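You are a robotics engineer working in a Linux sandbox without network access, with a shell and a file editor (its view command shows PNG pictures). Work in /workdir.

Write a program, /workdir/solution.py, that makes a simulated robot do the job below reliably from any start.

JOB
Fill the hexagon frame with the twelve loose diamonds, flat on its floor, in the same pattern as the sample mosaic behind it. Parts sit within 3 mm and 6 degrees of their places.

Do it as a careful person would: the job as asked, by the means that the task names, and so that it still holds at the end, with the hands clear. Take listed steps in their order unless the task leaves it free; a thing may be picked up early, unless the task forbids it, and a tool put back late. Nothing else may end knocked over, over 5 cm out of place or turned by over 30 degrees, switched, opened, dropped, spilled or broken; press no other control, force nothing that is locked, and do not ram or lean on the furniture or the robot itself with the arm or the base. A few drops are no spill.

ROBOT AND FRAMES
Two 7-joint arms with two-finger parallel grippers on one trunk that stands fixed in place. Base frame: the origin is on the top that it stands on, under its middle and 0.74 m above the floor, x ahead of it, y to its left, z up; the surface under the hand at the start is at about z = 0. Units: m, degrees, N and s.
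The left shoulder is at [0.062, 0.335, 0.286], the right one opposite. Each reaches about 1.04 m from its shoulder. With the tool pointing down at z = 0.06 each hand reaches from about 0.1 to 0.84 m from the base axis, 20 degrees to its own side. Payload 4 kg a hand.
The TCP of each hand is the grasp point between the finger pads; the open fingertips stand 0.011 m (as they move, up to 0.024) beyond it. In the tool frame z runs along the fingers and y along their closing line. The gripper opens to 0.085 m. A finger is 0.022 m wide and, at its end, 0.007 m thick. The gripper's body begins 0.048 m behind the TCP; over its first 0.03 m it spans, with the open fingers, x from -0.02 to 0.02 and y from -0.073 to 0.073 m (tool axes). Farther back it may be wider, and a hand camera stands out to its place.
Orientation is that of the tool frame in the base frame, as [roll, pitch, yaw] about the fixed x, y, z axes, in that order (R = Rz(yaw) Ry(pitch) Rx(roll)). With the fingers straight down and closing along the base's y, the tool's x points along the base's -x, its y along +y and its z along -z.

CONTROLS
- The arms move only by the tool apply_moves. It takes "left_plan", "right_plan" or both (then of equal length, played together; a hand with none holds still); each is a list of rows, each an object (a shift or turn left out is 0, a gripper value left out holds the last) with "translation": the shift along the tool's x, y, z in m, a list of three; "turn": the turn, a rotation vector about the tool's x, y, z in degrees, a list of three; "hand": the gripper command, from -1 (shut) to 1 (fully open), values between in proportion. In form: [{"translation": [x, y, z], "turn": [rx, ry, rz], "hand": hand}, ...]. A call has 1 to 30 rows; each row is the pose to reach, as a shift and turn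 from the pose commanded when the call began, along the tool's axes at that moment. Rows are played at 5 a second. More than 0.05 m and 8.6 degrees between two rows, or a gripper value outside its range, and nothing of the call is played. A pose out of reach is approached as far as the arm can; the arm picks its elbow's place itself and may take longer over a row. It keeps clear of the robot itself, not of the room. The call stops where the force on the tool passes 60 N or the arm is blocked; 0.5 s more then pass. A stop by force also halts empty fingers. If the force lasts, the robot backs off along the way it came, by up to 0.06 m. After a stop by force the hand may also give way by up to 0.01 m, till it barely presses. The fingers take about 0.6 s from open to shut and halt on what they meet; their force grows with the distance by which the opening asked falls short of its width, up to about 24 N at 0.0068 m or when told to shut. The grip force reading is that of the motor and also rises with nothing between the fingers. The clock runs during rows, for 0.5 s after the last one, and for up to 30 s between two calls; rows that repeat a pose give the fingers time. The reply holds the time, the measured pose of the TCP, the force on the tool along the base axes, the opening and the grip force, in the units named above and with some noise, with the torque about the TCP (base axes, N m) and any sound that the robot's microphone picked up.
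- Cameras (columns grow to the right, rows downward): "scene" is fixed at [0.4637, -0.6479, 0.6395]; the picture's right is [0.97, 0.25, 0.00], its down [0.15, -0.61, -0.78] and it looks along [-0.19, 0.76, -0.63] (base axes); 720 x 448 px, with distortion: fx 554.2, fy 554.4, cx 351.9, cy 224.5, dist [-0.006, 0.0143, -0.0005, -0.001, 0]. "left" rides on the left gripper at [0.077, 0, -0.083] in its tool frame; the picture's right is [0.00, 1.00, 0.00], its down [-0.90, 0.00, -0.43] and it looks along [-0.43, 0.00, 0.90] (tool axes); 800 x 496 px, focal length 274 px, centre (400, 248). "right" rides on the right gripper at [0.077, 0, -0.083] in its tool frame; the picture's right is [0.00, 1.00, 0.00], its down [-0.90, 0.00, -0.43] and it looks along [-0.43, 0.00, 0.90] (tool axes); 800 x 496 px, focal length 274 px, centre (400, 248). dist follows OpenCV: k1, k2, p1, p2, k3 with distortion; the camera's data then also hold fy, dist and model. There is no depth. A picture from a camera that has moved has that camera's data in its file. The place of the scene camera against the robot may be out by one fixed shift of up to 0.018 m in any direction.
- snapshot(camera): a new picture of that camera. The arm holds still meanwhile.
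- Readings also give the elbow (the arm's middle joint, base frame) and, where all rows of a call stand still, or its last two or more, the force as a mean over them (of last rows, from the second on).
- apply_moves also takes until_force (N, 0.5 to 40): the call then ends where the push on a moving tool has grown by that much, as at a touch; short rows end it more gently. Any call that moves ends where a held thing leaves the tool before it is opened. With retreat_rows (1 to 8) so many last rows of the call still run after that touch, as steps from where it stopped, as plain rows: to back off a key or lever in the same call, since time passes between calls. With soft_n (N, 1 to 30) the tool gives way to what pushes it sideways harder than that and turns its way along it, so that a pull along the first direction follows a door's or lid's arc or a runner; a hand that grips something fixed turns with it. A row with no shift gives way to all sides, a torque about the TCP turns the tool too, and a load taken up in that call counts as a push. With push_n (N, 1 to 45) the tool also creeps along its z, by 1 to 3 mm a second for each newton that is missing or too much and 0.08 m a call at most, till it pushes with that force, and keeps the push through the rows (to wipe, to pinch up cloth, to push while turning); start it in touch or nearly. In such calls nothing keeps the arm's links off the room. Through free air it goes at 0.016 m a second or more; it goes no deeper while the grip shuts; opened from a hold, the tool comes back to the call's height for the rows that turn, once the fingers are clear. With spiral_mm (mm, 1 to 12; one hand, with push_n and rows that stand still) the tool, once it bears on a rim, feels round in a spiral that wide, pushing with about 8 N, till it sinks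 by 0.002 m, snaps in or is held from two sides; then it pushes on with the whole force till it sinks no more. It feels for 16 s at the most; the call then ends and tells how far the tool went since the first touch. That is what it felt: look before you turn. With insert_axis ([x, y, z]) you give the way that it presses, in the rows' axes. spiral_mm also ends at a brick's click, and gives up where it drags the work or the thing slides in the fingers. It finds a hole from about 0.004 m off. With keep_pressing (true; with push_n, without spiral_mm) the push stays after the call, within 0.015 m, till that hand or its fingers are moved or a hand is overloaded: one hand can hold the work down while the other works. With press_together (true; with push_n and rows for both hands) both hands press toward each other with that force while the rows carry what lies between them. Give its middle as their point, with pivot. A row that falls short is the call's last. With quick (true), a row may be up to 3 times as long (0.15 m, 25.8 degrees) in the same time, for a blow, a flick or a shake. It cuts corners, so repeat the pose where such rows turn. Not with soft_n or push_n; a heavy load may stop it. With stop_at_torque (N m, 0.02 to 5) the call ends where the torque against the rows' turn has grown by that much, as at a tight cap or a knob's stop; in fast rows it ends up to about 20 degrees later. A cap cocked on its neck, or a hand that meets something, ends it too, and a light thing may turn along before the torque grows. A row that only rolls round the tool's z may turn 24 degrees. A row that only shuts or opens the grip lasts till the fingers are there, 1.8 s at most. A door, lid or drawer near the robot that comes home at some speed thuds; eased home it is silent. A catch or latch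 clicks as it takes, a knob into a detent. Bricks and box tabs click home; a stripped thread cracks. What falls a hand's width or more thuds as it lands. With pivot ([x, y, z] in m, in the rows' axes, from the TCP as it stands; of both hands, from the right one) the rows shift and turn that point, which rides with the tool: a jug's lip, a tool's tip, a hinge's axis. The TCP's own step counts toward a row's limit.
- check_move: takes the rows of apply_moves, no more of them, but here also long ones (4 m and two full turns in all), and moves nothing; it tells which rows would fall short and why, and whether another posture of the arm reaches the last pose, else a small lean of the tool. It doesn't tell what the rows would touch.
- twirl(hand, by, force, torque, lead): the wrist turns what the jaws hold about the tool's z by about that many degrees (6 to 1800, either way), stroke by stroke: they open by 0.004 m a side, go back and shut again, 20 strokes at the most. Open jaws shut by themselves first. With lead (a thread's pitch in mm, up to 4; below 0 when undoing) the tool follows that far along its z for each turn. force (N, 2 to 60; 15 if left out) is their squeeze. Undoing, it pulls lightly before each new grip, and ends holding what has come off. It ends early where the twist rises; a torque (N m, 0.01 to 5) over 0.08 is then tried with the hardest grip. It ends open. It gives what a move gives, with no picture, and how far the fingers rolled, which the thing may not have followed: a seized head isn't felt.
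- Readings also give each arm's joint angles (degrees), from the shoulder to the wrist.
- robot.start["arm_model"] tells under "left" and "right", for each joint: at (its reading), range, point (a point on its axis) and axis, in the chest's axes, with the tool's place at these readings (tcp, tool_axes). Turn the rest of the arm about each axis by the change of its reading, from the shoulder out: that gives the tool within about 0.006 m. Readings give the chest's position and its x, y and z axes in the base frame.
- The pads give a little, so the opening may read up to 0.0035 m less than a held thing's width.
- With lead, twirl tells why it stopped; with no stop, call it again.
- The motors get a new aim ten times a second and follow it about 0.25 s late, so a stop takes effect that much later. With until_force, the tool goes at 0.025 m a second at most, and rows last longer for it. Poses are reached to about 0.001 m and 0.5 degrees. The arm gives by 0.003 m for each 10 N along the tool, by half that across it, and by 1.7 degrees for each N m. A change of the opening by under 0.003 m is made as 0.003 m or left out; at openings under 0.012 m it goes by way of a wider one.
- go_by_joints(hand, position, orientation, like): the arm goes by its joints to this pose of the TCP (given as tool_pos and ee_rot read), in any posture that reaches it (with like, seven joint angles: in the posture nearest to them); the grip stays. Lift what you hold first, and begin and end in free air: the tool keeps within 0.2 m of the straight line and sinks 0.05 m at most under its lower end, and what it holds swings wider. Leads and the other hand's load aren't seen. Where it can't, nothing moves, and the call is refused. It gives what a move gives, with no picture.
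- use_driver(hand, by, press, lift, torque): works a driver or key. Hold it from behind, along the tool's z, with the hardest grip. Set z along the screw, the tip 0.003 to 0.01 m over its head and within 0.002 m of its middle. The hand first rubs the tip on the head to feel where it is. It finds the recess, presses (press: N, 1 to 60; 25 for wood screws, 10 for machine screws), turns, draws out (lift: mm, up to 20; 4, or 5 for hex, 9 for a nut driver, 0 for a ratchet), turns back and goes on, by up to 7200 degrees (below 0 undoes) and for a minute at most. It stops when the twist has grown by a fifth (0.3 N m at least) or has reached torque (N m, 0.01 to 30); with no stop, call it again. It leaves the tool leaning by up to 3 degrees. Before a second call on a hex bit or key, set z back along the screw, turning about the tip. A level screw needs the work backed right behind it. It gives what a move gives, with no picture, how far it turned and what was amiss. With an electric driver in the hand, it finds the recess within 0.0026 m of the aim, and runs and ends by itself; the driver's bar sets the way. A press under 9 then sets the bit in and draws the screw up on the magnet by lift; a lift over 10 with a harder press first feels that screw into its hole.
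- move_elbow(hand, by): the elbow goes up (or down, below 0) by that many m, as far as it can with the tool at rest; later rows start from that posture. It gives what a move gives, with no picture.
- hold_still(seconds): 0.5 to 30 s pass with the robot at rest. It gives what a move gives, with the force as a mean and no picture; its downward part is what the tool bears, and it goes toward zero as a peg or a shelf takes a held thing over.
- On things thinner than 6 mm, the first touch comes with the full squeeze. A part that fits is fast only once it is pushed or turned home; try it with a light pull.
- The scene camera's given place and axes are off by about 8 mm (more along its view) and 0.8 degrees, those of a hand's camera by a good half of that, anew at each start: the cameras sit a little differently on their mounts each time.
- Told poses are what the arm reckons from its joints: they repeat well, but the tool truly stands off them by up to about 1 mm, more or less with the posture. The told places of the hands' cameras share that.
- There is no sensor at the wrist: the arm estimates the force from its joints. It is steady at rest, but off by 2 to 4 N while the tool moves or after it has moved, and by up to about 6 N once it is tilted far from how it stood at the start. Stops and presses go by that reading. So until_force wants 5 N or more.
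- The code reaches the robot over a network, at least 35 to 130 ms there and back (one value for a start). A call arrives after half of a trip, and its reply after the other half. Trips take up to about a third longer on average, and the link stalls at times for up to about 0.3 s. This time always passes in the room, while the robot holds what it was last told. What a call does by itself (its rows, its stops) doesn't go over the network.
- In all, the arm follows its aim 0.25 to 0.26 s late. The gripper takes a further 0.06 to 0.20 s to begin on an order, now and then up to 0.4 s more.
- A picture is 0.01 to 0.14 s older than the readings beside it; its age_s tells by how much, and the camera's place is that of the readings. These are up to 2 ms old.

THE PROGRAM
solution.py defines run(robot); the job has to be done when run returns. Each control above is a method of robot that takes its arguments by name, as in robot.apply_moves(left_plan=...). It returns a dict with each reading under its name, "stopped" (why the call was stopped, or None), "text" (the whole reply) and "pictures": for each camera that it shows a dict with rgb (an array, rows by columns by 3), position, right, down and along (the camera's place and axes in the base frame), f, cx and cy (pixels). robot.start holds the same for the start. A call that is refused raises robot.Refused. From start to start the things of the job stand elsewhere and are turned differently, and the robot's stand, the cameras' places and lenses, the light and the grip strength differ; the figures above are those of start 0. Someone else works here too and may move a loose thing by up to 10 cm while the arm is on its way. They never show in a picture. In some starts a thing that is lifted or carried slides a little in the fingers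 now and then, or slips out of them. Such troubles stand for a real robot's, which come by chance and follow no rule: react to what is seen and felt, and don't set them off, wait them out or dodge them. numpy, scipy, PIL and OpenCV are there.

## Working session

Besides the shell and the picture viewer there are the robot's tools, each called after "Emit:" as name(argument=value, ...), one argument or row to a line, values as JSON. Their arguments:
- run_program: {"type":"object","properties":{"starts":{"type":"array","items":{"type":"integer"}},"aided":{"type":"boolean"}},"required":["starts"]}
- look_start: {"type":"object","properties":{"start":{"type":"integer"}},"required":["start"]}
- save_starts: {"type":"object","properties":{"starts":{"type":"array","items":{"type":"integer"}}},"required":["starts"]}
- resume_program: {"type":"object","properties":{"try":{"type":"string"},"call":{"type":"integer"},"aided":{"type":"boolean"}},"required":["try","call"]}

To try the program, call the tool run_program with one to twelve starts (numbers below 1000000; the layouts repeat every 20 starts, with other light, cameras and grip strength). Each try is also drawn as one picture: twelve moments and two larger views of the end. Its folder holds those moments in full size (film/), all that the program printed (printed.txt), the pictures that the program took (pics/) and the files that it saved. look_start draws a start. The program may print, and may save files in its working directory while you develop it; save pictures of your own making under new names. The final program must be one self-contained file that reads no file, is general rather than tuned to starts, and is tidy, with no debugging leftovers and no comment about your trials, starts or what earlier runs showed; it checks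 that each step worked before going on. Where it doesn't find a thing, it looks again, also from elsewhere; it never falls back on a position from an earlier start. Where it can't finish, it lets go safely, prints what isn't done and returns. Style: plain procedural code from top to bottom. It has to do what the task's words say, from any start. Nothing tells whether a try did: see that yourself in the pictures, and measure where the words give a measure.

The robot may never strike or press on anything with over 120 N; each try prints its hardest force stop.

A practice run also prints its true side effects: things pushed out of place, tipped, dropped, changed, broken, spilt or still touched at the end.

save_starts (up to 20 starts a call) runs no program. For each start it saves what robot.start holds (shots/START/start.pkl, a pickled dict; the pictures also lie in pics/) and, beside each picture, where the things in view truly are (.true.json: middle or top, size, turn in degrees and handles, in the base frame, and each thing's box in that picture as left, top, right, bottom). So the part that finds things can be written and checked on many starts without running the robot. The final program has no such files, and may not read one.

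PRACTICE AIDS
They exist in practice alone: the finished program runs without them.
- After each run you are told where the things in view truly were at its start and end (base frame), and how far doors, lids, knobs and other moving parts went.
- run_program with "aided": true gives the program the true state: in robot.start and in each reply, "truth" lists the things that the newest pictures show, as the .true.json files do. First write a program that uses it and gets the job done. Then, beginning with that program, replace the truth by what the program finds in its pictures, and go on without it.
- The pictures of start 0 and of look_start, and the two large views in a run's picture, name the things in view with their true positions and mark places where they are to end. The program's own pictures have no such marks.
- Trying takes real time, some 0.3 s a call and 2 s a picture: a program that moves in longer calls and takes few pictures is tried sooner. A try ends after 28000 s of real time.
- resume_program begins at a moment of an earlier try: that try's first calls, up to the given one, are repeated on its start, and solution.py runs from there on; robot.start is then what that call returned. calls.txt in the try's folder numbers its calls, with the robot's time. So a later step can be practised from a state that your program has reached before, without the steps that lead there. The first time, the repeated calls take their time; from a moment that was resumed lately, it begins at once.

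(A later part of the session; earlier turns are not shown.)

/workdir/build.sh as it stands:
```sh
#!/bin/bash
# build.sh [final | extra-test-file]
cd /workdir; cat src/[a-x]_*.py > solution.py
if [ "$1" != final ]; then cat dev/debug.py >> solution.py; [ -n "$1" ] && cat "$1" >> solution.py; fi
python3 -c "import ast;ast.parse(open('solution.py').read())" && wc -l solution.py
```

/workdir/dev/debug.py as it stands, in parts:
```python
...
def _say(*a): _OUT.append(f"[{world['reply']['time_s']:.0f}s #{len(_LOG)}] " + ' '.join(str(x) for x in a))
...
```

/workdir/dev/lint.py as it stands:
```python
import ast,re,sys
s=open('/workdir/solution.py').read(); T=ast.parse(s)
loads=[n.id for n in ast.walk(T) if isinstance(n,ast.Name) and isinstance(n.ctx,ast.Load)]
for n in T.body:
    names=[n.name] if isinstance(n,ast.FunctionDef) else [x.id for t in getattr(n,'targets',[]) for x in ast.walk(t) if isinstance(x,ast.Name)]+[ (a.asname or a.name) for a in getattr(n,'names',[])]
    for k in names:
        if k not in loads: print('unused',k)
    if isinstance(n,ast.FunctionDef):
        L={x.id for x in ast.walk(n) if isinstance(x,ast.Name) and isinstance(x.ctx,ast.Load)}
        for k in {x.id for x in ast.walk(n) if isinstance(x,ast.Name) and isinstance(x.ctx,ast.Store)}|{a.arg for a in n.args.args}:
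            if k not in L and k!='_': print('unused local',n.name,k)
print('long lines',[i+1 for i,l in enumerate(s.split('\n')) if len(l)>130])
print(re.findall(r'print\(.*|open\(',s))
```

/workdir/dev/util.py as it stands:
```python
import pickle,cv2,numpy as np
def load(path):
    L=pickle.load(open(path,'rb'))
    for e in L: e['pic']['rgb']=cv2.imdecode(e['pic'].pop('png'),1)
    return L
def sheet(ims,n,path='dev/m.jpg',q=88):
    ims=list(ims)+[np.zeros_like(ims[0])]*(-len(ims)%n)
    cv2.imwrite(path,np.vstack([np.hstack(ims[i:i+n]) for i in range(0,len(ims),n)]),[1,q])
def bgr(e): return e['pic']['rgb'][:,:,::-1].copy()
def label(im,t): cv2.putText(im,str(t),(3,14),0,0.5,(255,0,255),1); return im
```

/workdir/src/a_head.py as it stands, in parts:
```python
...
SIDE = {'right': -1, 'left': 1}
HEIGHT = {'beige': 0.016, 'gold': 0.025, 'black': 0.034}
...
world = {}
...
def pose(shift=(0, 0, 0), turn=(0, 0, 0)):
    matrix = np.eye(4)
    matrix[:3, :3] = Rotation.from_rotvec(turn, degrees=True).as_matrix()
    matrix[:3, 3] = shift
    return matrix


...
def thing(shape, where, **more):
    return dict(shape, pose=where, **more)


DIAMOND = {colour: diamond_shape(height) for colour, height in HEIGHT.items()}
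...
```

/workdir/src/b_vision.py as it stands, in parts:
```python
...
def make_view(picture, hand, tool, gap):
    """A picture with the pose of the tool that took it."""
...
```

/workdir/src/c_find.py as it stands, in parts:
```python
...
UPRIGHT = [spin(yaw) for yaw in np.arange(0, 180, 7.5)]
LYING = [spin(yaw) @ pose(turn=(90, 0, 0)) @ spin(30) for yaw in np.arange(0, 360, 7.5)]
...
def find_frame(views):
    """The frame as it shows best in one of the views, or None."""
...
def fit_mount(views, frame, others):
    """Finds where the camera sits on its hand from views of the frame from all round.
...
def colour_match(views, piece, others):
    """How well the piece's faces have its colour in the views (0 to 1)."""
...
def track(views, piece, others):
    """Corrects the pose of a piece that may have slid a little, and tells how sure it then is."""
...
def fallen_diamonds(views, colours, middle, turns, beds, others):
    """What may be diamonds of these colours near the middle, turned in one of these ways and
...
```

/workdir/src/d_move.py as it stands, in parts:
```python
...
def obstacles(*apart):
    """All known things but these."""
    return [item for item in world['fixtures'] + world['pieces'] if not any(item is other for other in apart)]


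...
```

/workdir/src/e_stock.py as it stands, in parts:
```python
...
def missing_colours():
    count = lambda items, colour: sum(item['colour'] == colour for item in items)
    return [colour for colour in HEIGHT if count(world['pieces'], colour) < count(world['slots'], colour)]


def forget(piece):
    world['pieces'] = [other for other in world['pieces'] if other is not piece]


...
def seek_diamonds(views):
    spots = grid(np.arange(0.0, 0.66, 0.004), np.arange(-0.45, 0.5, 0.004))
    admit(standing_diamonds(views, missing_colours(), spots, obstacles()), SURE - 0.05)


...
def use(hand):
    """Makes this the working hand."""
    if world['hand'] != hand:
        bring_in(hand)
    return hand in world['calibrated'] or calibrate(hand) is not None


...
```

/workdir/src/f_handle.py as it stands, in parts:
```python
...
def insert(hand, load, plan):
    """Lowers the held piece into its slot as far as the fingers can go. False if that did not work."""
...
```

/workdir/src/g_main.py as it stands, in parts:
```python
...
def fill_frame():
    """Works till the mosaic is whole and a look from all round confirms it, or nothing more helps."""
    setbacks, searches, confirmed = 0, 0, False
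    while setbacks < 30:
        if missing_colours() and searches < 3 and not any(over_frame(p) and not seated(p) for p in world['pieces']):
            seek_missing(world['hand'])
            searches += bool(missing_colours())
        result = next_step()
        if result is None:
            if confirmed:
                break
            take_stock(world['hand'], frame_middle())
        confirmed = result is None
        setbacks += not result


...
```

View /workdir/runs/021_start135/film.png

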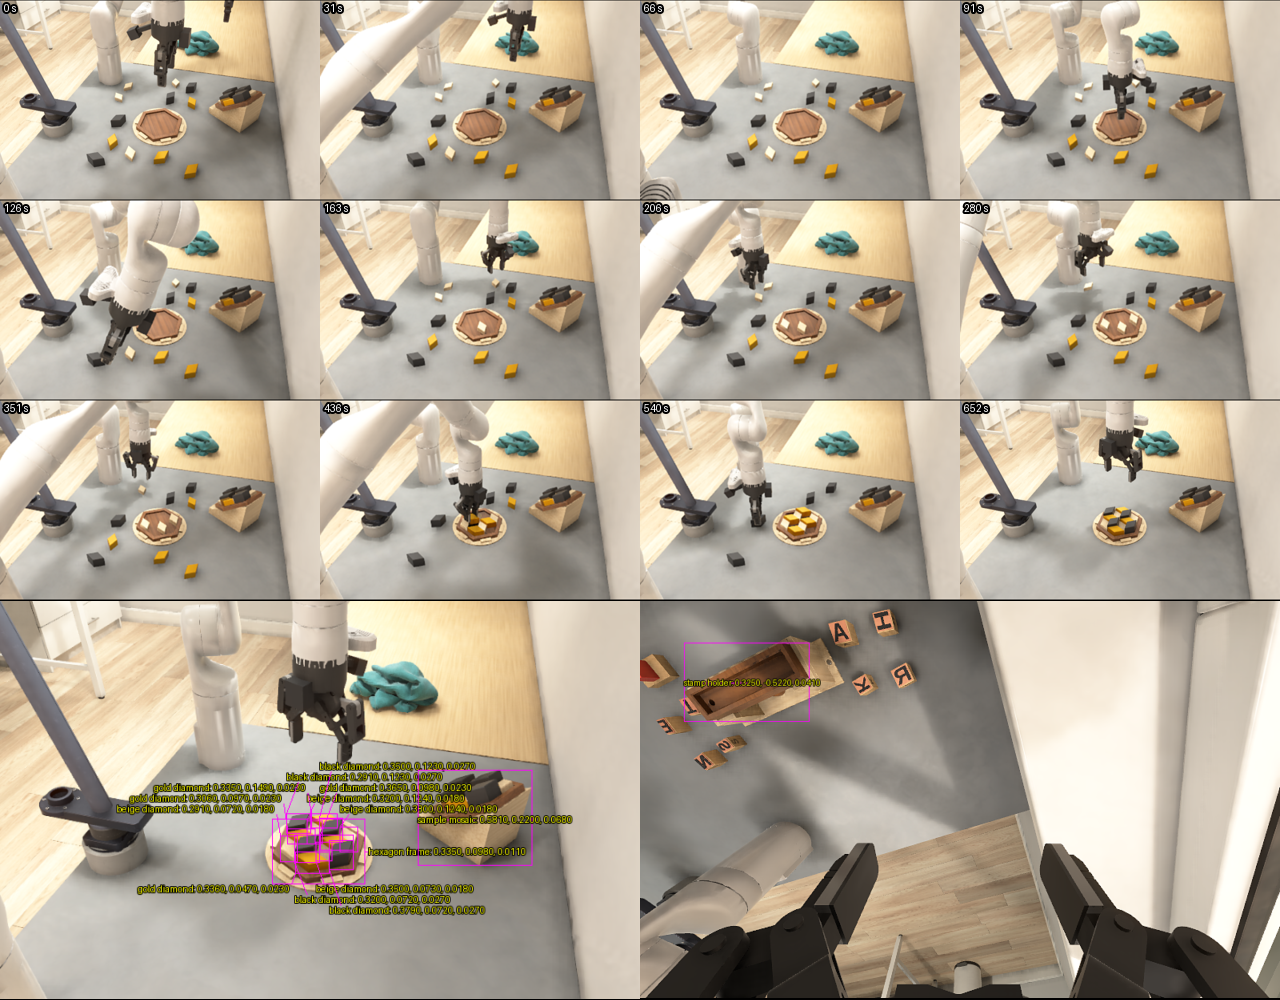

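```bash
cd /workdir; cat > /tmp/sheet.py <<'E'
import sys,glob,cv2,numpy as np,json
def sheet(items,cols,w=200):
    ims=[]
    for run,k in items:
        f=sorted(glob.glob(f'/workdir/runs/{run}/pics/*.png'),key=lambda f:int(f.split('/')[-1].split('_')[0]))[3:][k]
        im=cv2.resize(cv2.imread(f)[40:440,150:650],(w,w*4//5),interpolation=cv2.INTER_AREA); cv2.putText(im,f"{run[-3:]}:{k}",(3,14),0,0.5,(0,0,255),2); ims.append(im)
    while len(ims)%cols: ims.append(ims[0]*0)
    cv2.imwrite('/tmp/a.png',np.vstack([np.hstack(ims[i:i+cols]) for i in range(0,len(ims),cols)]))
def heights(run):
    out=[]
    for k,f in enumerate(sorted(glob.glob(f'/workdir/runs/{run}/pics/*.png'),key=lambda f:int(f.split('/')[-1].split('_')[0]))[3:]):
        d=json.load(open(f[:-4]+'.json')); out.append(f"{k}:{d['position'][2]*100:.0f}")
    return ' '.join(out[12:])
if __name__=='__main__':
    for r in (138,142,145): print(r,heights(f'021_start{r}'))
    sheet([('021_start135',k) for k in range(25,60)],7)
E
python3 /tmp/sheet.py
```

```text
138 12:28 13:17 14:11 15:21 16:21 17:21 18:21 19:17 20:11 21:16 22:19 23:25 24:25 25:17 26:17 27:17 28:25 29:17 30:11 31:16 32:19 33:17 34:11 35:16 36:19 37:17 38:11 39:16 40:19 41:18 42:12 43:17 44:19 45:18 46:12 47:17 48:19 49:18 50:12 51:17 52:19 53:18 54:12 55:17 56:19 57:19 58:13 59:18 60:19 61:19 62:13 63:18 64:19 65:19 66:13 67:18 68:19 69:19 70:13 71:18 72:19 73:21 74:21 75:21 76:21
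142 12:28 13:17 14:11 15:21 16:21 17:21 18:21 19:17 20:11 21:16 22:19 23:17 24:11 25:16 26:19 27:17 28:11 29:16 30:19 31:17 32:11 33:16 34:19 35:18 36:12 37:17 38:19 39:18 40:12 41:17 42:19 43:18 44:12 45:17 46:19 47:25 48:25 49:17 50:17 51:17 52:25 53:18 54:12 55:17 56:19 57:19 58:13 59:18 60:19 61:19 62:13 63:18 64:19 65:19 66:13 67:18 68:19 69:19 70:13 71:18 72:19 73:21 74:21 75:21 76:21
145 12:28 13:17 14:11 15:16 16:19 17:17 18:11 19:16 20:19 21:17 22:11 23:16 24:19 25:25 26:25 27:17 28:17 29:17 30:25 31:17 32:11 33:16 34:19 35:18 36:12 37:17 38:19 39:18 40:12 41:17 42:19 43:18 44:12 45:17 46:19 47:18 48:12 49:17 50:19 51:19 52:13 53:18 54:19 55:21 56:21 57:21 58:21 59:19 60:13 61:18 62:19 63:19 64:13 65:18 66:19 67:19 68:13 69:18 70:19 71:21 72:21 73:21 74:21
```

View /tmp/a.png

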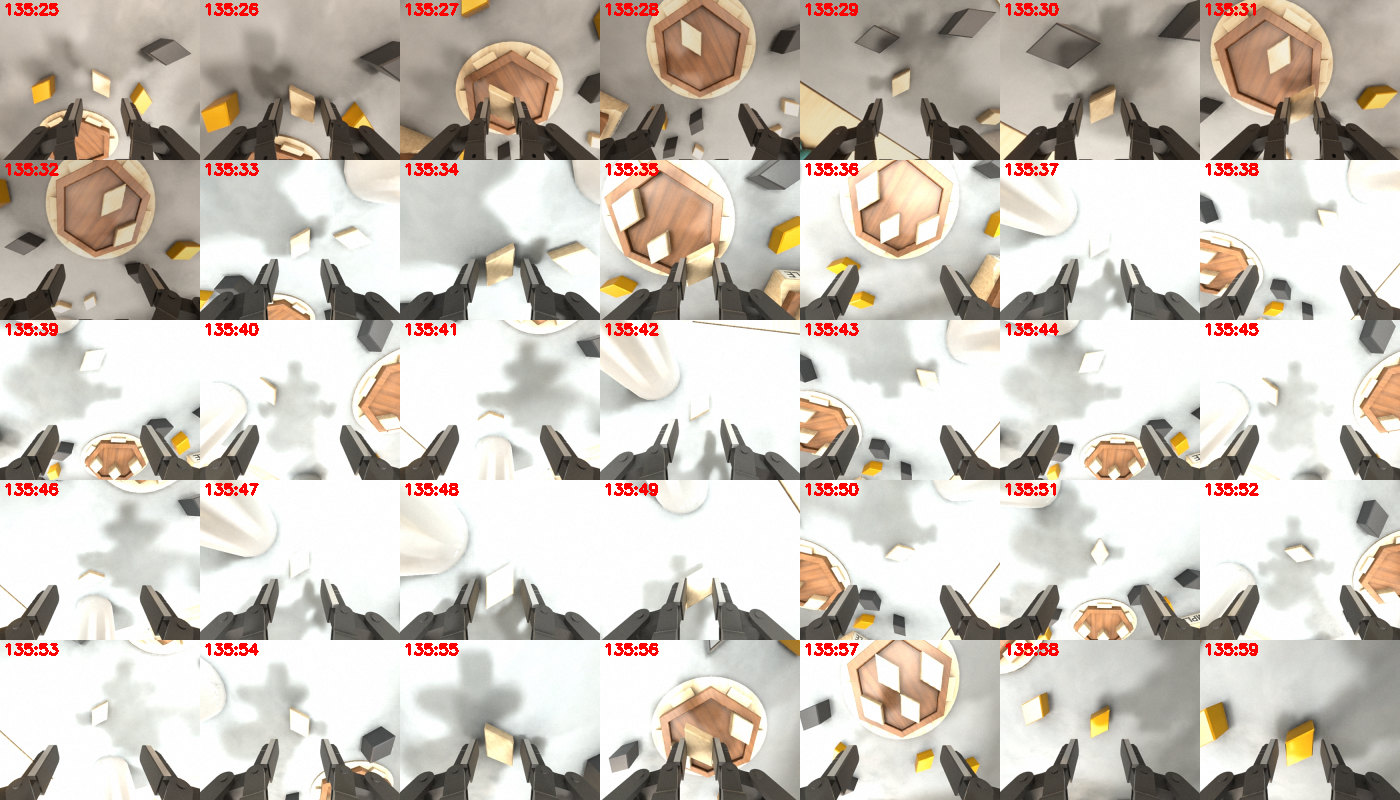

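```bash
cd /workdir; cat > dev/t5.py <<'E'
exec(open('/workdir/dev/off.py').read())
import json
def files(run): return sorted(glob.glob(f'/workdir/runs/{run}/pics/*.png'),key=lambda f:int(f.split('/')[-1].split('_')[0]))[3:]
M=np.eye(4); M[:3,:3]=np.c_[[0,1,0],[-0.9037,0,-0.4282],[-0.4282,0,0.9037]]; M[:3,3]=(0.077,0,-0.083)
def fv(f,gap=0.085):
    d=json.load(open(f[:-4]+'.json')); d['rgb']=cv2.imread(f)[:,:,::-1].copy()
    C=pose(d['position'],Rotation.from_matrix(np.c_[d['right'],d['down'],d['along']]).as_rotvec(degrees=True))
    return make_view(d,f[:-4].split('_')[-1],C@np.linalg.inv(M),gap)
world.update(mount={},fixtures=[],pieces=[],slots=[{'colour':c,'pose':np.eye(4)} for c in HEIGHT for _ in range(4)])
F=files('021_start135'); V=[fv(f) for f in F[:12]]
fr=find_frame(V[:6]); fr=fit_mount(V,fr,[]); world['frame']=fr; world['fixtures']=[fr]
seek_diamonds(V); print([(p['colour'][:2],(p['pose'][:2,3]*1e3).round().tolist(),round(p['share'],2)) for p in world['pieces'] if p['colour']=='beige'],missing_colours())
P=lambda:thing(DIAMOND['beige'],pose((0.152,0.287,0.008),(0,0,-111+180)),colour='beige')
for ks in ([37],[42],[47],[48],[38,39,40,41],[43,44,45,46]):
    W=[fv(F[k],0.047 if len(ks)==1 else 0.085) for k in ks]; p=P(); s=track(W,p,[]); print(ks,round(s,2),round(colour_match(W,p,[]),2),(p['pose'][:2,3]*1e3).round(1))
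world['pieces']=[p for p in world['pieces'] if p['colour']!='beige']
T=fallen_diamonds(W,['beige'],np.array([0.2,0.25,0]),UPRIGHT+LYING,[fr],obstacles()); print([((t['pose'][:3,3]*1e3).round().tolist(),round(t['share'],2)) for t in sorted(T,key=lambda t:-t['share'])[:5]])
E
python3 dev/t5.py; python3 -c "
import sys; sys.path.insert(0,'/tmp'); from sheet import *
sheet([('021_start138',k) for k in (13,14,15,16,17,19)]+[('021_start142',k) for k in (13,14,15,16,17,19)]+[('021_start145',k) for k in (52,53,54,55,56,57)],6,220)"
```

```text
[('be', [281.0, -55.0], np.float64(0.71)), ('be', [336.0, 361.0], np.float64(0.5)), ('be', [140.0, 207.0], np.float64(0.44))] ['beige']
[37] 0.42 1.0 [151.8 286.4]
[42] 0.49 1.0 [152.  286.5]
[47] 0.53 1.0 [152.1 286.4]
[48] 0.77 1.0 [151.9 286.8]
[38, 39, 40, 41] 0.52 1.0 [151.5 287.1]
[43, 44, 45, 46] 0.58 1.0 [151.6 287.1]
[([290.0, 72.0, 18.0], np.float64(0.76)), ([291.0, 71.0, 18.0], np.float64(0.71)), ([152.0, 287.0, 8.0], np.float64(0.58)), ([361.0, 243.0, 8.0], np.float64(0.57)), ([360.0, 182.0, 25.0], np.float64(0.24))]
```

View /tmp/a.png

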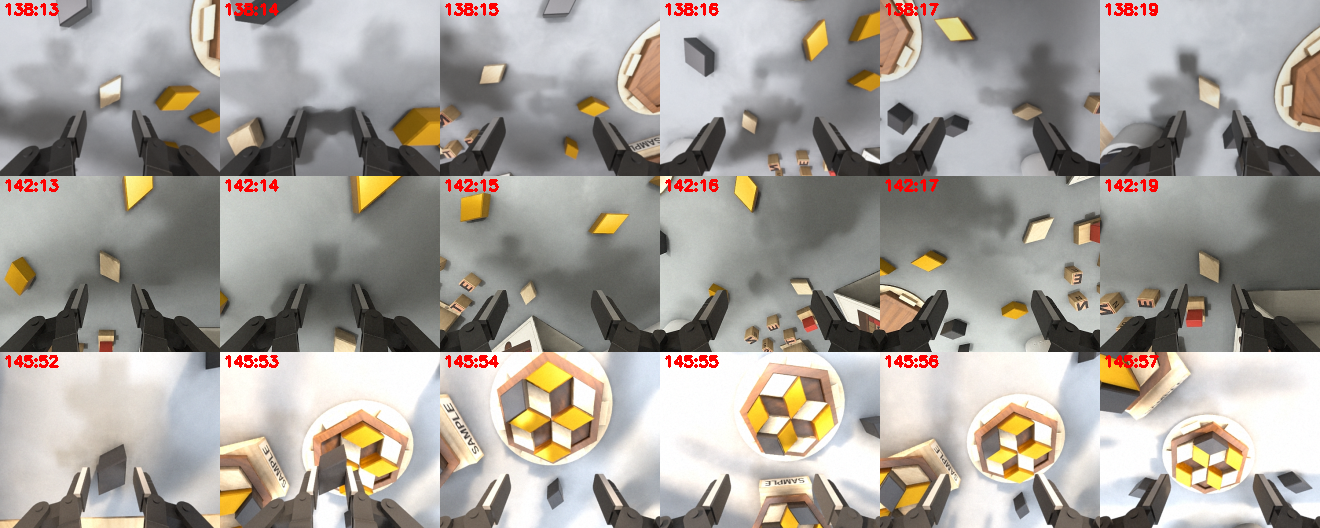

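```bash
cd /workdir; python3 - <<'E'
p='src/g_main.py'; s=open(p).read()
old='''    """Works till the mosaic is whole and a look from all round confirms it, or nothing more helps."""
'''
new='''    """Works till the mosaic is whole and a look from all round confirms it, or nothing more helps.
    After a search in vain the other hand searches, as its camera and its reach differ."""
'''
assert old in s; s=s.replace(old,new)
old='''            seek_missing(world['hand'])
'''
new='''            hand = next(other for other in SIDE if other != world['hand']) if searches else world['hand']
            if use(hand):
                seek_missing(hand)
'''
assert old in s; s=s.replace(old,new)
open(p,'w').write(s)
E
cat > dev/test_blind.py <<'E'

_prep, _seek, _N = prepare, seek_missing, []
def prepare():
    r = _prep(); forget(next(p for p in world['pieces'] if p['colour'] == 'beige')); return r
def seek_missing(hand):
    _N.append(hand); _say('seek by', hand)
    if len(_N) > 1: _seek(hand)
E
./build.sh dev/test_blind.py
```

```text
1530 solution.py
```

Emit:
run_program(
  starts=[146],
)

```text
start 146: the program ran to its end; ended at 530 s after 359 calls; force stops 0; side effects: none; picture: runs/022_start146/film.png
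truly, at the start (base frame, m): beige diamond middle [0.079, 0.095, 0.008], turned -90.0 degrees; beige diamond middle [0.272, -0.179, 0.008], turned -85.0 degrees; beige diamond middle [0.31, 0.324, 0.008], turned -96.0 degrees; beige diamond middle [0.145, 0.25, 0.008], turned -59.0 degrees; gold diamond middle [0.274, -0.102, 0.013], turned -95.0 degrees; gold diamond middle [0.387, -0.105, 0.013], turned -93.0 degrees; gold diamond middle [0.395, 0.14, 0.013], turned -84.0 degrees; gold diamond middle [0.4, -0.203, 0.013], turned -115.0 degrees; black diamond middle [0.439, 0.26, 0.017], turned -114.0 degrees; black diamond middle [0.075, -0.11, 0.017], turned 9.0 degrees; black diamond middle [0.192, -0.091, 0.017], turned -62.0 degrees; black diamond middle [0.276, 0.188, 0.017], turned -108.0 degrees; sample mosaic middle [0.538, -0.007, 0.068], turned -98.0 degrees; hexagon frame middle [0.285, 0.048, 0.011], turned -90.0 degrees; teal t-shirt middle [0.328, 0.662, 0.032], its own corners (two of the hem, then the upper outer ends) [[0.302, 0.634, 0.002], [0.313, 0.693, 0.001], [0.298, 0.752, 0.001], [0.372, 0.617, 0.001]], the middle of its top edge [0.343, 0.685, 0.061], 19% lying open
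truly, at the end (base frame, m): beige diamond middle [0.33, 0.074, 0.018], turned -60.0 degrees; beige diamond middle [0.3, 0.023, 0.018], turned -60.0 degrees; beige diamond middle [0.241, 0.023, 0.018], turned -59.0 degrees; beige diamond middle [0.271, 0.073, 0.018], turned 120.0 degrees; gold diamond middle [0.316, 0.048, 0.023], turned -180.0 degrees; gold diamond middle [0.256, 0.048, 0.023], turned 0.0 degrees; gold diamond middle [0.286, -0.003, 0.023], turned 0.0 degrees; gold diamond middle [0.285, 0.1, 0.023], turned 180.0 degrees; black diamond middle [0.3, 0.073, 0.027], turned -120.0 degrees; black diamond middle [0.24, 0.074, 0.027], turned 60.0 degrees; black diamond middle [0.271, 0.023, 0.027], turned -121.0 degrees; black diamond middle [0.33, 0.023, 0.027], turned -120.0 degrees; hexagon frame middle [0.285, 0.048, 0.011], turned -90.0 degrees; sample mosaic middle [0.538, -0.007, 0.068], turned -98.0 degrees; stamp holder middle [0.275, -0.572, 0.041], turned -90.0 degrees
The mosaic is complete.
cpu 51 pics 81 {'FAILED': 1, 'SLID': 0, 'left the tool': 0, 'stock': 2, 'SEEK': 1, 'bring_in': 3, 'order False': 0, 'HIGH': 0}
```

```bash
cd /workdir; grep -E "seek by|SEEK|bring_in|admit .*beige" runs/022_start146/trace.txt | sed 's/ next .*//' | cut -c1-110; ./build.sh final && python3 dev/lint.py && cp solution.py dev/final_v3.py
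```

```text
[68s #13]   admit 0.4 ['black(191.7,-90.9,17.0 y118 t0)0.84', 'black(75.5,-110.2,17.0 y10 t0)0.83', 'gold(395.
[68s #13] seek by right
[124s #17] bring_in left
[138s #23] seek by left
[138s #23] SEEK ['beige']
[156s #29]   admit 0.4 ['beige(78.9,95.7,8.0 y89 t0)0.77']
[229s #37] bring_in right
[460s #69] bring_in left
1464 solution.py
long lines []
["print(f'The robot refused {control}: {refusal}')", "print('The mosaic is complete.' if trouble is None else f'Not done: {trouble}.')"]
```

Emit:
run_program(
  starts=[147,148,149,150,151,152,153,154,156,166],
)

```text
start 147: the program ran to its end; ended at 441 s after 302 calls; force stops 0; side effects: none; picture: runs/023_start147/film.png
truly, at the start (base frame, m): beige diamond middle [0.086, 0.078, 0.008], turned -67.0 degrees; beige diamond middle [0.196, -0.224, 0.008], turned 67.0 degrees; beige diamond middle [0.289, 0.248, 0.008], turned -77.0 degrees; beige diamond middle [0.2, 0.168, 0.008], turned -114.0 degrees; gold diamond middle [0.212, -0.143, 0.013], turned -85.0 degrees; gold diamond middle [0.455, -0.121, 0.013], turned -15.0 degrees; gold diamond middle [0.406, 0.165, 0.013], turned -67.0 degrees; gold diamond middle [0.451, -0.226, 0.013], turned -81.0 degrees; black diamond middle [0.478, 0.155, 0.017], turned -69.0 degrees; black diamond middle [0.114, -0.211, 0.017], turned 127.0 degrees; black diamond middle [0.121, -0.06, 0.017], turned -76.0 degrees; black diamond middle [0.289, 0.131, 0.017], turned -118.0 degrees; sample mosaic middle [0.49, 0.014, 0.068], turned -84.0 degrees; hexagon frame middle [0.285, -0.002, 0.011], turned -90.0 degrees; end stop middle [0.36, -0.447, 0.021], turned -90.0 degrees; letter e block middle [0.285, -0.412, 0.015], turned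 -96.0 degrees
truly, at the end (base frame, m): beige diamond middle [0.33, 0.024, 0.018], turned -60.0 degrees; beige diamond middle [0.27, 0.024, 0.018], turned 120.0 degrees; beige diamond middle [0.3, -0.028, 0.018], turned -59.0 degrees; beige diamond middle [0.241, -0.028, 0.018], turned -59.0 degrees; gold diamond middle [0.256, -0.002, 0.023], turned 0.0 degrees; gold diamond middle [0.315, -0.002, 0.023], turned 0.0 degrees; gold diamond middle [0.286, -0.053, 0.023], turned -180.0 degrees; gold diamond middle [0.285, 0.05, 0.023], turned 0.0 degrees; black diamond middle [0.271, -0.028, 0.027], turned -120.0 degrees; black diamond middle [0.241, 0.024, 0.027], turned -120.0 degrees; black diamond middle [0.299, 0.024, 0.027], turned -120.0 degrees; black diamond middle [0.33, -0.028, 0.027], turned -119.0 degrees; hexagon frame middle [0.285, -0.002, 0.011], turned -90.0 degrees; sample mosaic middle [0.49, 0.014, 0.068], turned -84.0 degrees; stamp holder middle [0.275, -0.622, 0.041], turned -90.0 degrees; letter s block middle [0.225, -0.482, 0.015], turned 5.0 degrees
The mosaic is complete.

start 148: the program ran to its end; ended at 533 s after 349 calls; force stops 0; side effects: none; picture: runs/023_start148/film.png
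truly, at the start (base frame, m): beige diamond middle [0.215, 0.197, 0.008], turned -75.0 degrees; beige diamond middle [0.339, -0.136, 0.008], turned 57.0 degrees; beige diamond middle [0.362, 0.287, 0.008], turned -92.0 degrees; beige diamond middle [0.258, 0.278, 0.008], turned 8.0 degrees; gold diamond middle [0.254, -0.106, 0.013], turned -108.0 degrees; gold diamond middle [0.444, -0.106, 0.013], turned -90.0 degrees; gold diamond middle [0.428, 0.182, 0.013], turned -47.0 degrees; gold diamond middle [0.421, -0.225, 0.013], turned -84.0 degrees; black diamond middle [0.434, 0.296, 0.017], turned 141.0 degrees; black diamond middle [0.236, -0.225, 0.017], turned -114.0 degrees; black diamond middle [0.16, -0.014, 0.017], turned -88.0 degrees; black diamond middle [0.327, 0.183, 0.017], turned -108.0 degrees; teal t-shirt middle [0.378, 0.661, 0.032], its own corners (two of the hem, then the upper outer ends) [[0.353, 0.634, 0.002], [0.363, 0.693, 0.001], [0.348, 0.752, 0.001], [0.422, 0.617, 0.001]], the middle of its top edge [0.393, 0.685, 0.061], 19% lying open; hexagon frame middle [0.335, 0.048, 0.011], turned -90.0 degrees; sample mosaic middle [0.605, 0.0, 0.068], turned -119.0 degrees
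truly, at the end (base frame, m): beige diamond middle [0.38, 0.074, 0.018], turned -60.0 degrees; beige diamond middle [0.35, 0.023, 0.018], turned 120.0 degrees; beige diamond middle [0.29, 0.022, 0.018], turned -60.0 degrees; beige diamond middle [0.32, 0.074, 0.018], turned -60.0 degrees; gold diamond middle [0.366, 0.048, 0.023], turned 180.0 degrees; gold diamond middle [0.334, -0.003, 0.023], turned -1.0 degrees; gold diamond middle [0.335, 0.1, 0.023], turned 0.0 degrees; gold diamond middle [0.305, 0.048, 0.023], turned 0.0 degrees; black diamond middle [0.35, 0.074, 0.027], turned 60.0 degrees; black diamond middle [0.291, 0.074, 0.027], turned -120.0 degrees; black diamond middle [0.32, 0.023, 0.027], turned -120.0 degrees; black diamond middle [0.379, 0.022, 0.027], turned -120.0 degrees; hexagon frame middle [0.335, 0.048, 0.011], turned -90.0 degrees; sample mosaic middle [0.605, 0.0, 0.068], turned -119.0 degrees; stamp holder middle [0.325, -0.572, 0.041], turned -90.0 degrees
The mosaic is complete.

start 149: the program ran to its end; ended at 519 s after 349 calls; force stops 0; side effects: none; picture: runs/023_start149/film.png
truly, at the start (base frame, m): beige diamond middle [0.153, 0.051, 0.008], turned -39.0 degrees; beige diamond middle [0.375, -0.164, 0.008], turned -116.0 degrees; beige diamond middle [0.198, 0.224, 0.008], turned -68.0 degrees; beige diamond middle [0.182, 0.142, 0.008], turned -102.0 degrees; gold diamond middle [0.289, -0.156, 0.013], turned -70.0 degrees; gold diamond middle [0.477, -0.079, 0.013], turned -104.0 degrees; gold diamond middle [0.421, 0.154, 0.013], turned -119.0 degrees; gold diamond middle [0.471, -0.208, 0.013], turned -73.0 degrees; black diamond middle [0.467, 0.249, 0.017], turned 90.0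 degrees; black diamond middle [0.186, -0.169, 0.017], turned -88.0 degrees; black diamond middle [0.219, -0.076, 0.017], turned -96.0 degrees; black diamond middle [0.33, 0.151, 0.017], turned -111.0 degrees; hexagon frame middle [0.335, -0.002, 0.011], turned -90.0 degrees; sample mosaic middle [0.57, 0.103, 0.068], turned -104.0 degrees; teal t-shirt middle [0.378, 0.612, 0.032], its own corners (two of the hem, then the upper outer ends) [[0.353, 0.584, 0.002], [0.363, 0.643, 0.001], [0.348, 0.702, 0.001], [0.422, 0.567, 0.001]], the middle of its top edge [0.393, 0.635, 0.061], 19% lying open; letter e block middle [0.335, -0.412, 0.015], turned -96.0 degrees
truly, at the end (base frame, m): beige diamond middle [0.291, -0.027, 0.018], turned -60.0 degrees; beige diamond middle [0.35, -0.028, 0.018], turned -60.0 degrees; beige diamond middle [0.321, 0.024, 0.018], turned -60.0 degrees; beige diamond middle [0.38, 0.024, 0.018], turned -60.0 degrees; gold diamond middle [0.336, 0.05, 0.023], turned 0.0 degrees; gold diamond middle [0.365, -0.002, 0.023], turned -180.0 degrees; gold diamond middle [0.335, -0.053, 0.023], turned -180.0 degrees; gold diamond middle [0.306, -0.001, 0.023], turned 0.0 degrees; black diamond middle [0.351, 0.024, 0.027], turned 61.0 degrees; black diamond middle [0.291, 0.024, 0.027], turned -120.0 degrees; black diamond middle [0.321, -0.027, 0.027], turned -120.0 degrees; black diamond middle [0.38, -0.027, 0.027], turned -120.0 degrees; hexagon frame middle [0.335, -0.002, 0.011], turned -90.0 degrees; sample mosaic middle [0.57, 0.103, 0.068], turned -104.0 degrees; stamp holder middle [0.325, -0.622, 0.041], turned -90.0 degrees
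The mosaic is complete.

start 150: the program ran to its end; ended at 487 s after 324 calls; force stops 0; side effects: none; picture: runs/023_start150/film.png
truly, at the start (base frame, m): beige diamond middle [0.127, 0.081, 0.008], turned -49.0 degrees; beige diamond middle [0.17, -0.217, 0.008], turned -110.0 degrees; beige diamond middle [0.286, 0.264, 0.008], turned -65.0 degrees; beige diamond middle [0.15, 0.246, 0.008], turned -75.0 degrees; gold diamond middle [0.231, -0.149, 0.013], turned -83.0 degrees; gold diamond middle [0.325, -0.158, 0.013], turned -48.0 degrees; gold diamond middle [0.433, 0.15, 0.013], turned -154.0 degrees; gold diamond middle [0.386, -0.264, 0.013], turned -70.0 degrees; black diamond middle [0.387, 0.227, 0.017], turned -111.0 degrees; black diamond middle [0.147, -0.132, 0.017], turned -113.0 degrees; black diamond middle [0.135, -0.033, 0.017], turned -133.0 degrees; black diamond middle [0.272, 0.142, 0.017], turned -96.0 degrees; sample mosaic middle [0.548, -0.024, 0.068], turned -61.0 degrees; hexagon frame middle [0.285, -0.002, 0.011], turned -90.0 degrees; teal t-shirt middle [0.328, 0.611, 0.032], its own corners (two of the hem, then the upper outer ends) [[0.303, 0.584, 0.002], [0.313, 0.643, 0.001], [0.298, 0.702, 0.001], [0.372, 0.567, 0.001]], the middle of its top edge [0.343, 0.635, 0.061], 19% lying open
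truly, at the end (base frame, m): beige diamond middle [0.24, -0.028, 0.018], turned -60.0 degrees; beige diamond middle [0.27, 0.024, 0.018], turned -60.0 degrees; beige diamond middle [0.3, -0.028, 0.018], turned -60.0 degrees; beige diamond middle [0.329, 0.024, 0.018], turned -60.0 degrees; gold diamond middle [0.255, -0.003, 0.023], turned 0.0 degrees; gold diamond middle [0.315, -0.002, 0.023], turned 0.0 degrees; gold diamond middle [0.285, -0.054, 0.023], turned 180.0 degrees; gold diamond middle [0.285, 0.049, 0.023], turned 0.0 degrees; black diamond middle [0.271, -0.028, 0.027], turned -120.0 degrees; black diamond middle [0.241, 0.024, 0.027], turned -120.0 degrees; black diamond middle [0.3, 0.023, 0.027], turned -120.0 degrees; black diamond middle [0.33, -0.028, 0.027], turned -120.0 degrees; hexagon frame middle [0.285, -0.002, 0.011], turned -90.0 degrees; sample mosaic middle [0.548, -0.024, 0.068], turned -61.0 degrees; stamp holder middle [0.275, -0.622, 0.041], turned -90.0 degrees; letter s block middle [0.225, -0.482, 0.015], turned 5.0 degrees
The mosaic is complete.

start 151: the program ran to its end; ended at 456 s after 316 calls; force stops 0; side effects: none; picture: runs/023_start151/film.png
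truly, at the start (base frame, m): beige diamond middle [0.145, 0.048, 0.008], turned -95.0 degrees; beige diamond middle [0.302, -0.283, 0.008], turned -86.0 degrees; beige diamond middle [0.223, 0.171, 0.008], turned -73.0 degrees; beige diamond middle [0.37, 0.276, 0.008], turned 6.0 degrees; gold diamond middle [0.318, -0.139, 0.013], turned -113.0 degrees; gold diamond middle [0.407, -0.155, 0.013], turned -139.0 degrees; gold diamond middle [0.462, 0.134, 0.013], turned -69.0 degrees; gold diamond middle [0.421, -0.236, 0.013], turned -93.0 degrees; black diamond middle [0.531, 0.184, 0.017], turned -74.0 degrees; black diamond middle [0.142, -0.222, 0.017], turned -73.0 degrees; black diamond middle [0.234, -0.157, 0.017], turned -23.0 degrees; black diamond middle [0.326, 0.143, 0.017], turned -105.0 degrees; sample mosaic middle [0.567, -0.047, 0.068], turned -66.0 degrees; hexagon frame middle [0.335, -0.002, 0.011], turned -90.0 degrees; letter e block middle [0.335, -0.412, 0.015], turned -96.0 degrees; end stop middle [0.41, -0.447, 0.021], turned -90.0 degrees
truly, at the end (base frame, m): beige diamond middle [0.38, 0.024, 0.018], turned -60.0 degrees; beige diamond middle [0.32, 0.024, 0.018], turned -60.0 degrees; beige diamond middle [0.35, -0.027, 0.018], turned -60.0 degrees; beige diamond middle [0.291, -0.027, 0.018], turned -60.0 degrees; gold diamond middle [0.306, -0.001, 0.023], turned -180.0 degrees; gold diamond middle [0.336, 0.05, 0.023], turned 180.0 degrees; gold diamond middle [0.336, -0.052, 0.023], turned -180.0 degrees; gold diamond middle [0.365, -0.002, 0.023], turned 180.0 degrees; black diamond middle [0.321, -0.027, 0.027], turned -120.0 degrees; black diamond middle [0.291, 0.025, 0.027], turned -120.0 degrees; black diamond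 middle [0.35, 0.024, 0.027], turned 60.0 degrees; black diamond middle [0.38, -0.027, 0.027], turned -120.0 degrees; hexagon frame middle [0.335, -0.001, 0.011], turned -90.0 degrees; sample mosaic middle [0.567, -0.047, 0.068], turned -66.0 degrees; stamp holder middle [0.325, -0.622, 0.041], turned -90.0 degrees
The mosaic is complete.

start 152: the program ran to its end; ended at 461 s after 332 calls; force stops 0; side effects: none; picture: runs/023_start152/film.png
truly, at the start (base frame, m): beige diamond middle [0.132, 0.123, 0.008], turned -60.0 degrees; beige diamond middle [0.266, -0.179, 0.008], turned -103.0 degrees; beige diamond middle [0.254, 0.193, 0.008], turned -43.0 degrees; beige diamond middle [0.18, 0.209, 0.008], turned -86.0 degrees; gold diamond middle [0.469, 0.028, 0.013], turned -74.0 degrees; gold diamond middle [0.331, -0.101, 0.013], turned -94.0 degrees; gold diamond middle [0.419, 0.219, 0.013], turned -74.0 degrees; gold diamond middle [0.488, -0.163, 0.013], turned -59.0 degrees; black diamond middle [0.462, 0.299, 0.017], turned -105.0 degrees; black diamond middle [0.147, -0.144, 0.017], turned -66.0 degrees; black diamond middle [0.155, 0.024, 0.017], turned -69.0 degrees; black diamond middle [0.335, 0.198, 0.017], turned -111.0 degrees; hexagon frame middle [0.335, 0.048, 0.011], turned -90.0 degrees; teal t-shirt middle [0.378, 0.661, 0.032], its own corners (two of the hem, then the upper outer ends) [[0.353, 0.634, 0.002], [0.363, 0.693, 0.001], [0.348, 0.752, 0.001], [0.422, 0.617, 0.001]], the middle of its top edge [0.393, 0.685, 0.061], 19% lying open; sample mosaic middle [0.612, 0.045, 0.068], turned -75.0 degrees; letter e block middle [0.335, -0.362, 0.015], turned -96.0 degrees
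truly, at the end (base frame, m): beige diamond middle [0.379, 0.074, 0.018], turned -59.0 degrees; beige diamond middle [0.291, 0.022, 0.018], turned -60.0 degrees; beige diamond middle [0.35, 0.023, 0.018], turned -60.0 degrees; beige diamond middle [0.321, 0.074, 0.018], turned -59.0 degrees; gold diamond middle [0.336, -0.003, 0.023], turned -180.0 degrees; gold diamond middle [0.365, 0.048, 0.023], turned 1.0 degrees; gold diamond middle [0.335, 0.1, 0.023], turned -180.0 degrees; gold diamond middle [0.305, 0.049, 0.023], turned 0.0 degrees; black diamond middle [0.35, 0.074, 0.027], turned -120.0 degrees; black diamond middle [0.291, 0.074, 0.027], turned -120.0 degrees; black diamond middle [0.32, 0.022, 0.027], turned -120.0 degrees; black diamond middle [0.38, 0.023, 0.027], turned -120.0 degrees; hexagon frame middle [0.335, 0.048, 0.011], turned -90.0 degrees; sample mosaic middle [0.612, 0.045, 0.068], turned -75.0 degrees; stamp holder middle [0.325, -0.572, 0.041], turned -90.0 degrees
The mosaic is complete.

start 153: the program ran to its end; ended at 481 s after 309 calls; force stops 0; side effects: none; picture: runs/023_start153/film.png
truly, at the start (base frame, m): beige diamond middle [0.204, 0.179, 0.008], turned -68.0 degrees; beige diamond middle [0.22, -0.163, 0.008], turned -66.0 degrees; beige diamond middle [0.355, 0.309, 0.008], turned 83.0 degrees; beige diamond middle [0.231, 0.33, 0.008], turned 12.0 degrees; gold diamond middle [0.329, -0.109, 0.013], turned -88.0 degrees; gold diamond middle [0.466, -0.046, 0.013], turned -93.0 degrees; gold diamond middle [0.422, 0.215, 0.013], turned -38.0 degrees; gold diamond middle [0.445, -0.207, 0.013], turned -101.0 degrees; black diamond middle [0.416, 0.296, 0.017], turned -88.0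 degrees; black diamond middle [0.129, -0.143, 0.017], turned -87.0 degrees; black diamond middle [0.196, -0.065, 0.017], turned -124.0 degrees; black diamond middle [0.335, 0.186, 0.017], turned -120.0 degrees; teal t-shirt middle [0.378, 0.661, 0.032], its own corners (two of the hem, then the upper outer ends) [[0.353, 0.634, 0.002], [0.363, 0.693, 0.001], [0.348, 0.752, 0.001], [0.422, 0.617, 0.001]], the middle of its top edge [0.393, 0.685, 0.061], 19% lying open; hexagon frame middle [0.335, 0.048, 0.011], turned -90.0 degrees; sample mosaic middle [0.576, 0.177, 0.068], turned -61.0 degrees
truly, at the end (base frame, m): beige diamond middle [0.38, 0.074, 0.018], turned -60.0 degrees; beige diamond middle [0.291, 0.021, 0.018], turned -60.0 degrees; beige diamond middle [0.35, 0.022, 0.018], turned 120.0 degrees; beige diamond middle [0.32, 0.074, 0.018], turned -60.0 degrees; gold diamond middle [0.305, 0.048, 0.023], turned 0.0 degrees; gold diamond middle [0.335, -0.003, 0.023], turned 0.0 degrees; gold diamond middle [0.335, 0.099, 0.023], turned 0.0 degrees; gold diamond middle [0.366, 0.048, 0.023], turned -180.0 degrees; black diamond middle [0.35, 0.073, 0.027], turned -120.0 degrees; black diamond middle [0.291, 0.073, 0.027], turned -120.0 degrees; black diamond middle [0.32, 0.023, 0.027], turned -120.0 degrees; black diamond middle [0.38, 0.023, 0.027], turned -120.0 degrees; hexagon frame middle [0.335, 0.048, 0.011], turned -90.0 degrees; sample mosaic middle [0.576, 0.177, 0.068], turned -61.0 degrees; stamp holder middle [0.325, -0.572, 0.041], turned -90.0 degrees
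The mosaic is complete.

start 154: the program ran to its end; ended at 486 s after 321 calls; force stops 0; side effects: none; picture: runs/023_start154/film.png
truly, at the start (base frame, m): beige diamond middle [0.104, 0.076, 0.008], turned 40.0 degrees; beige diamond middle [0.34, -0.215, 0.008], turned -69.0 degrees; beige diamond middle [0.278, 0.188, 0.008], turned -86.0 degrees; beige diamond middle [0.19, 0.287, 0.008], turned -86.0 degrees; gold diamond middle [0.334, -0.086, 0.013], turned 12.0 degrees; gold diamond middle [0.458, -0.047, 0.013], turned -111.0 degrees; gold diamond middle [0.438, 0.207, 0.013], turned 60.0 degrees; gold diamond middle [0.419, -0.221, 0.013], turned -122.0 degrees; black diamond middle [0.433, 0.297, 0.017], turned -77.0 degrees; black diamond middle [0.19, -0.058, 0.017], turned -65.0 degrees; black diamond middle [0.256, -0.139, 0.017], turned -104.0 degrees; black diamond middle [0.345, 0.202, 0.017], turned -92.0 degrees; teal t-shirt middle [0.378, 0.662, 0.032], its own corners (two of the hem, then the upper outer ends) [[0.352, 0.634, 0.002], [0.363, 0.693, 0.001], [0.348, 0.752, 0.001], [0.422, 0.617, 0.001]], the middle of its top edge [0.393, 0.685, 0.061], 19% lying open; hexagon frame middle [0.335, 0.048, 0.011], turned -90.0 degrees; sample mosaic middle [0.6, -0.028, 0.068], turned -117.0 degrees
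truly, at the end (base frame, m): beige diamond middle [0.38, 0.075, 0.018], turned -60.0 degrees; beige diamond middle [0.291, 0.023, 0.018], turned -60.0 degrees; beige diamond middle [0.35, 0.023, 0.018], turned -60.0 degrees; beige diamond middle [0.32, 0.074, 0.018], turned -60.0 degrees; gold diamond middle [0.306, 0.048, 0.023], turned 0.0 degrees; gold diamond middle [0.365, 0.048, 0.023], turned 180.0 degrees; gold diamond middle [0.336, 0.1, 0.023], turned 0.0 degrees; gold diamond middle [0.335, -0.003, 0.023], turned 0.0 degrees; black diamond middle [0.291, 0.075, 0.027], turned -120.0 degrees; black diamond middle [0.38, 0.023, 0.027], turned -120.0 degrees; black diamond middle [0.35, 0.074, 0.027], turned -120.0 degrees; black diamond middle [0.32, 0.023, 0.027], turned -120.0 degrees; hexagon frame middle [0.335, 0.048, 0.011], turned -90.0 degrees; sample mosaic middle [0.6, -0.028, 0.068], turned -117.0 degrees; stamp holder middle [0.325, -0.572, 0.041], turned -90.0 degrees
The mosaic is complete.

start 156: the program ran to its end; ended at 469 s after 323 calls; force stops 0; side effects: none; picture: runs/023_start156/film.png
truly, at the start (base frame, m): beige diamond middle [0.139, 0.168, 0.008], turned -53.0 degrees; beige diamond middle [0.368, -0.103, 0.008], turned -66.0 degrees; beige diamond middle [0.272, 0.352, 0.008], turned -102.0 degrees; beige diamond middle [0.183, 0.329, 0.008], turned -80.0 degrees; gold diamond middle [0.189, -0.066, 0.013], turned -98.0 degrees; gold diamond middle [0.299, -0.05, 0.013], turned -102.0 degrees; gold diamond middle [0.362, 0.231, 0.013], turned 90.0 degrees; gold diamond middle [0.443, -0.114, 0.013], turned -76.0 degrees; black diamond middle [0.378, 0.312, 0.017], turned -88.0 degrees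; black diamond middle [0.126, -0.03, 0.017], turned -114.0 degrees; black diamond middle [0.113, 0.078, 0.017], turned -87.0 degrees; black diamond middle [0.281, 0.24, 0.017], turned -106.0 degrees; sample mosaic middle [0.522, 0.113, 0.068], turned -115.0 degrees; hexagon frame middle [0.285, 0.098, 0.011], turned -90.0 degrees; teal t-shirt middle [0.328, 0.712, 0.032], its own corners (two of the hem, then the upper outer ends) [[0.302, 0.684, 0.002], [0.313, 0.743, 0.001], [0.298, 0.802, 0.001], [0.372, 0.667, 0.001]], the middle of its top edge [0.343, 0.735, 0.061], 19% lying open; letter e block middle [0.285, -0.312, 0.015], turned -96.0 degrees
truly, at the end (base frame, m): beige diamond middle [0.241, 0.073, 0.018], turned -60.0 degrees; beige diamond middle [0.3, 0.073, 0.018], turned -60.0 degrees; beige diamond middle [0.33, 0.124, 0.018], turned -60.0 degrees; beige diamond middle [0.271, 0.124, 0.018], turned -60.0 degrees; gold diamond middle [0.316, 0.098, 0.023], turned 180.0 degrees; gold diamond middle [0.256, 0.098, 0.023], turned 0.0 degrees; gold diamond middle [0.285, 0.15, 0.023], turned 0.0 degrees; gold diamond middle [0.286, 0.047, 0.023], turned 0.0 degrees; black diamond middle [0.271, 0.073, 0.027], turned -120.0 degrees; black diamond middle [0.241, 0.124, 0.027], turned -120.0 degrees; black diamond middle [0.301, 0.123, 0.027], turned -120.0 degrees; black diamond middle [0.33, 0.073, 0.027], turned -120.0 degrees; hexagon frame middle [0.285, 0.098, 0.011], turned -90.0 degrees; sample mosaic middle [0.522, 0.113, 0.068], turned -115.0 degrees; stamp holder middle [0.275, -0.522, 0.041], turned -90.0 degrees
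The mosaic is complete.

start 166: the program ran to its end; ended at 510 s after 340 calls; force stops 0; side effects: none; picture: runs/023_start166/film.png
truly, at the start (base frame, m): beige diamond middle [0.079, 0.095, 0.008], turned -90.0 degrees; beige diamond middle [0.272, -0.179, 0.008], turned -85.0 degrees; beige diamond middle [0.31, 0.323, 0.008], turned -96.0 degrees; beige diamond middle [0.145, 0.25, 0.008], turned -59.0 degrees; gold diamond middle [0.274, -0.102, 0.013], turned -95.0 degrees; gold diamond middle [0.387, -0.105, 0.013], turned -93.0 degrees; gold diamond middle [0.395, 0.14, 0.013], turned -84.0 degrees; gold diamond middle [0.4, -0.203, 0.013], turned -115.0 degrees; black diamond middle [0.439, 0.26, 0.017], turned -114.0 degrees; black diamond middle [0.075, -0.11, 0.017], turned 9.0 degrees; black diamond middle [0.192, -0.091, 0.017], turned -62.0 degrees; black diamond middle [0.276, 0.188, 0.017], turned -108.0 degrees; sample mosaic middle [0.538, -0.008, 0.068], turned -98.0 degrees; hexagon frame middle [0.285, 0.048, 0.011], turned -90.0 degrees; teal t-shirt middle [0.328, 0.661, 0.032], its own corners (two of the hem, then the upper outer ends) [[0.303, 0.634, 0.002], [0.313, 0.693, 0.001], [0.298, 0.752, 0.001], [0.372, 0.617, 0.001]], the middle of its top edge [0.343, 0.685, 0.061], 19% lying open
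truly, at the end (base frame, m): beige diamond middle [0.33, 0.074, 0.018], turned -60.0 degrees; beige diamond middle [0.3, 0.022, 0.018], turned -60.0 degrees; beige diamond middle [0.241, 0.023, 0.018], turned -60.0 degrees; beige diamond middle [0.27, 0.074, 0.018], turned -60.0 degrees; gold diamond middle [0.256, 0.048, 0.023], turned 0.0 degrees; gold diamond middle [0.316, 0.048, 0.023], turned 0.0 degrees; gold diamond middle [0.285, -0.003, 0.023], turned 0.0 degrees; gold diamond middle [0.286, 0.1, 0.023], turned 180.0 degrees; black diamond middle [0.3, 0.074, 0.027], turned -120.0 degrees; black diamond middle [0.241, 0.074, 0.027], turned 60.0 degrees; black diamond middle [0.271, 0.023, 0.027], turned -120.0 degrees; black diamond middle [0.33, 0.023, 0.027], turned -120.0 degrees; hexagon frame middle [0.285, 0.048, 0.011], turned -90.0 degrees; sample mosaic middle [0.538, -0.008, 0.068], turned -98.0 degrees; stamp holder middle [0.275, -0.572, 0.041], turned -90.0 degrees
The mosaic is complete.
```

```bash
cd /workdir; cmp solution.py dev/final_v3.py && echo same; python3 - <<'E'
import sys,json,glob; sys.path.insert(0,'/tmp'); from sheet import *
items=[]
for r in (147,148,149,150,151,152,153,154,156,166):
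    run=f'023_start{r}'
    F=sorted(glob.glob(f'/workdir/runs/{run}/pics/*.png'),key=lambda f:int(f.split('/')[-1].split('_')[0]))[3:]
    z=[round(json.load(open(f[:-4]+'.json'))['position'][2]*100) for f in F]
    ks=[k for k in range(13,len(z)-5) if z[k:k+3]==[21]*3 and z[k-1]!=21]
    print(r,len(z),[(k,z[k-3:k]) for k in ks])
    for k in ks: items+=[(run,k-2),(run,k-1),(run,k+1)]
sheet(items,9,150)
E
```

```text
same
147 71 []
148 84 [(15, [28, 17, 11]), (22, [18, 12, 16])]
149 84 [(35, [19, 18, 12]), (42, [16, 11, 20])]
150 77 [(49, [19, 18, 12])]
151 77 [(35, [19, 18, 12])]
152 83 []
153 71 []
154 77 [(35, [19, 18, 12])]
156 77 [(51, [19, 19, 13])]
166 81 [(35, [19, 18, 12]), (73, [13, 18, 19])]
```

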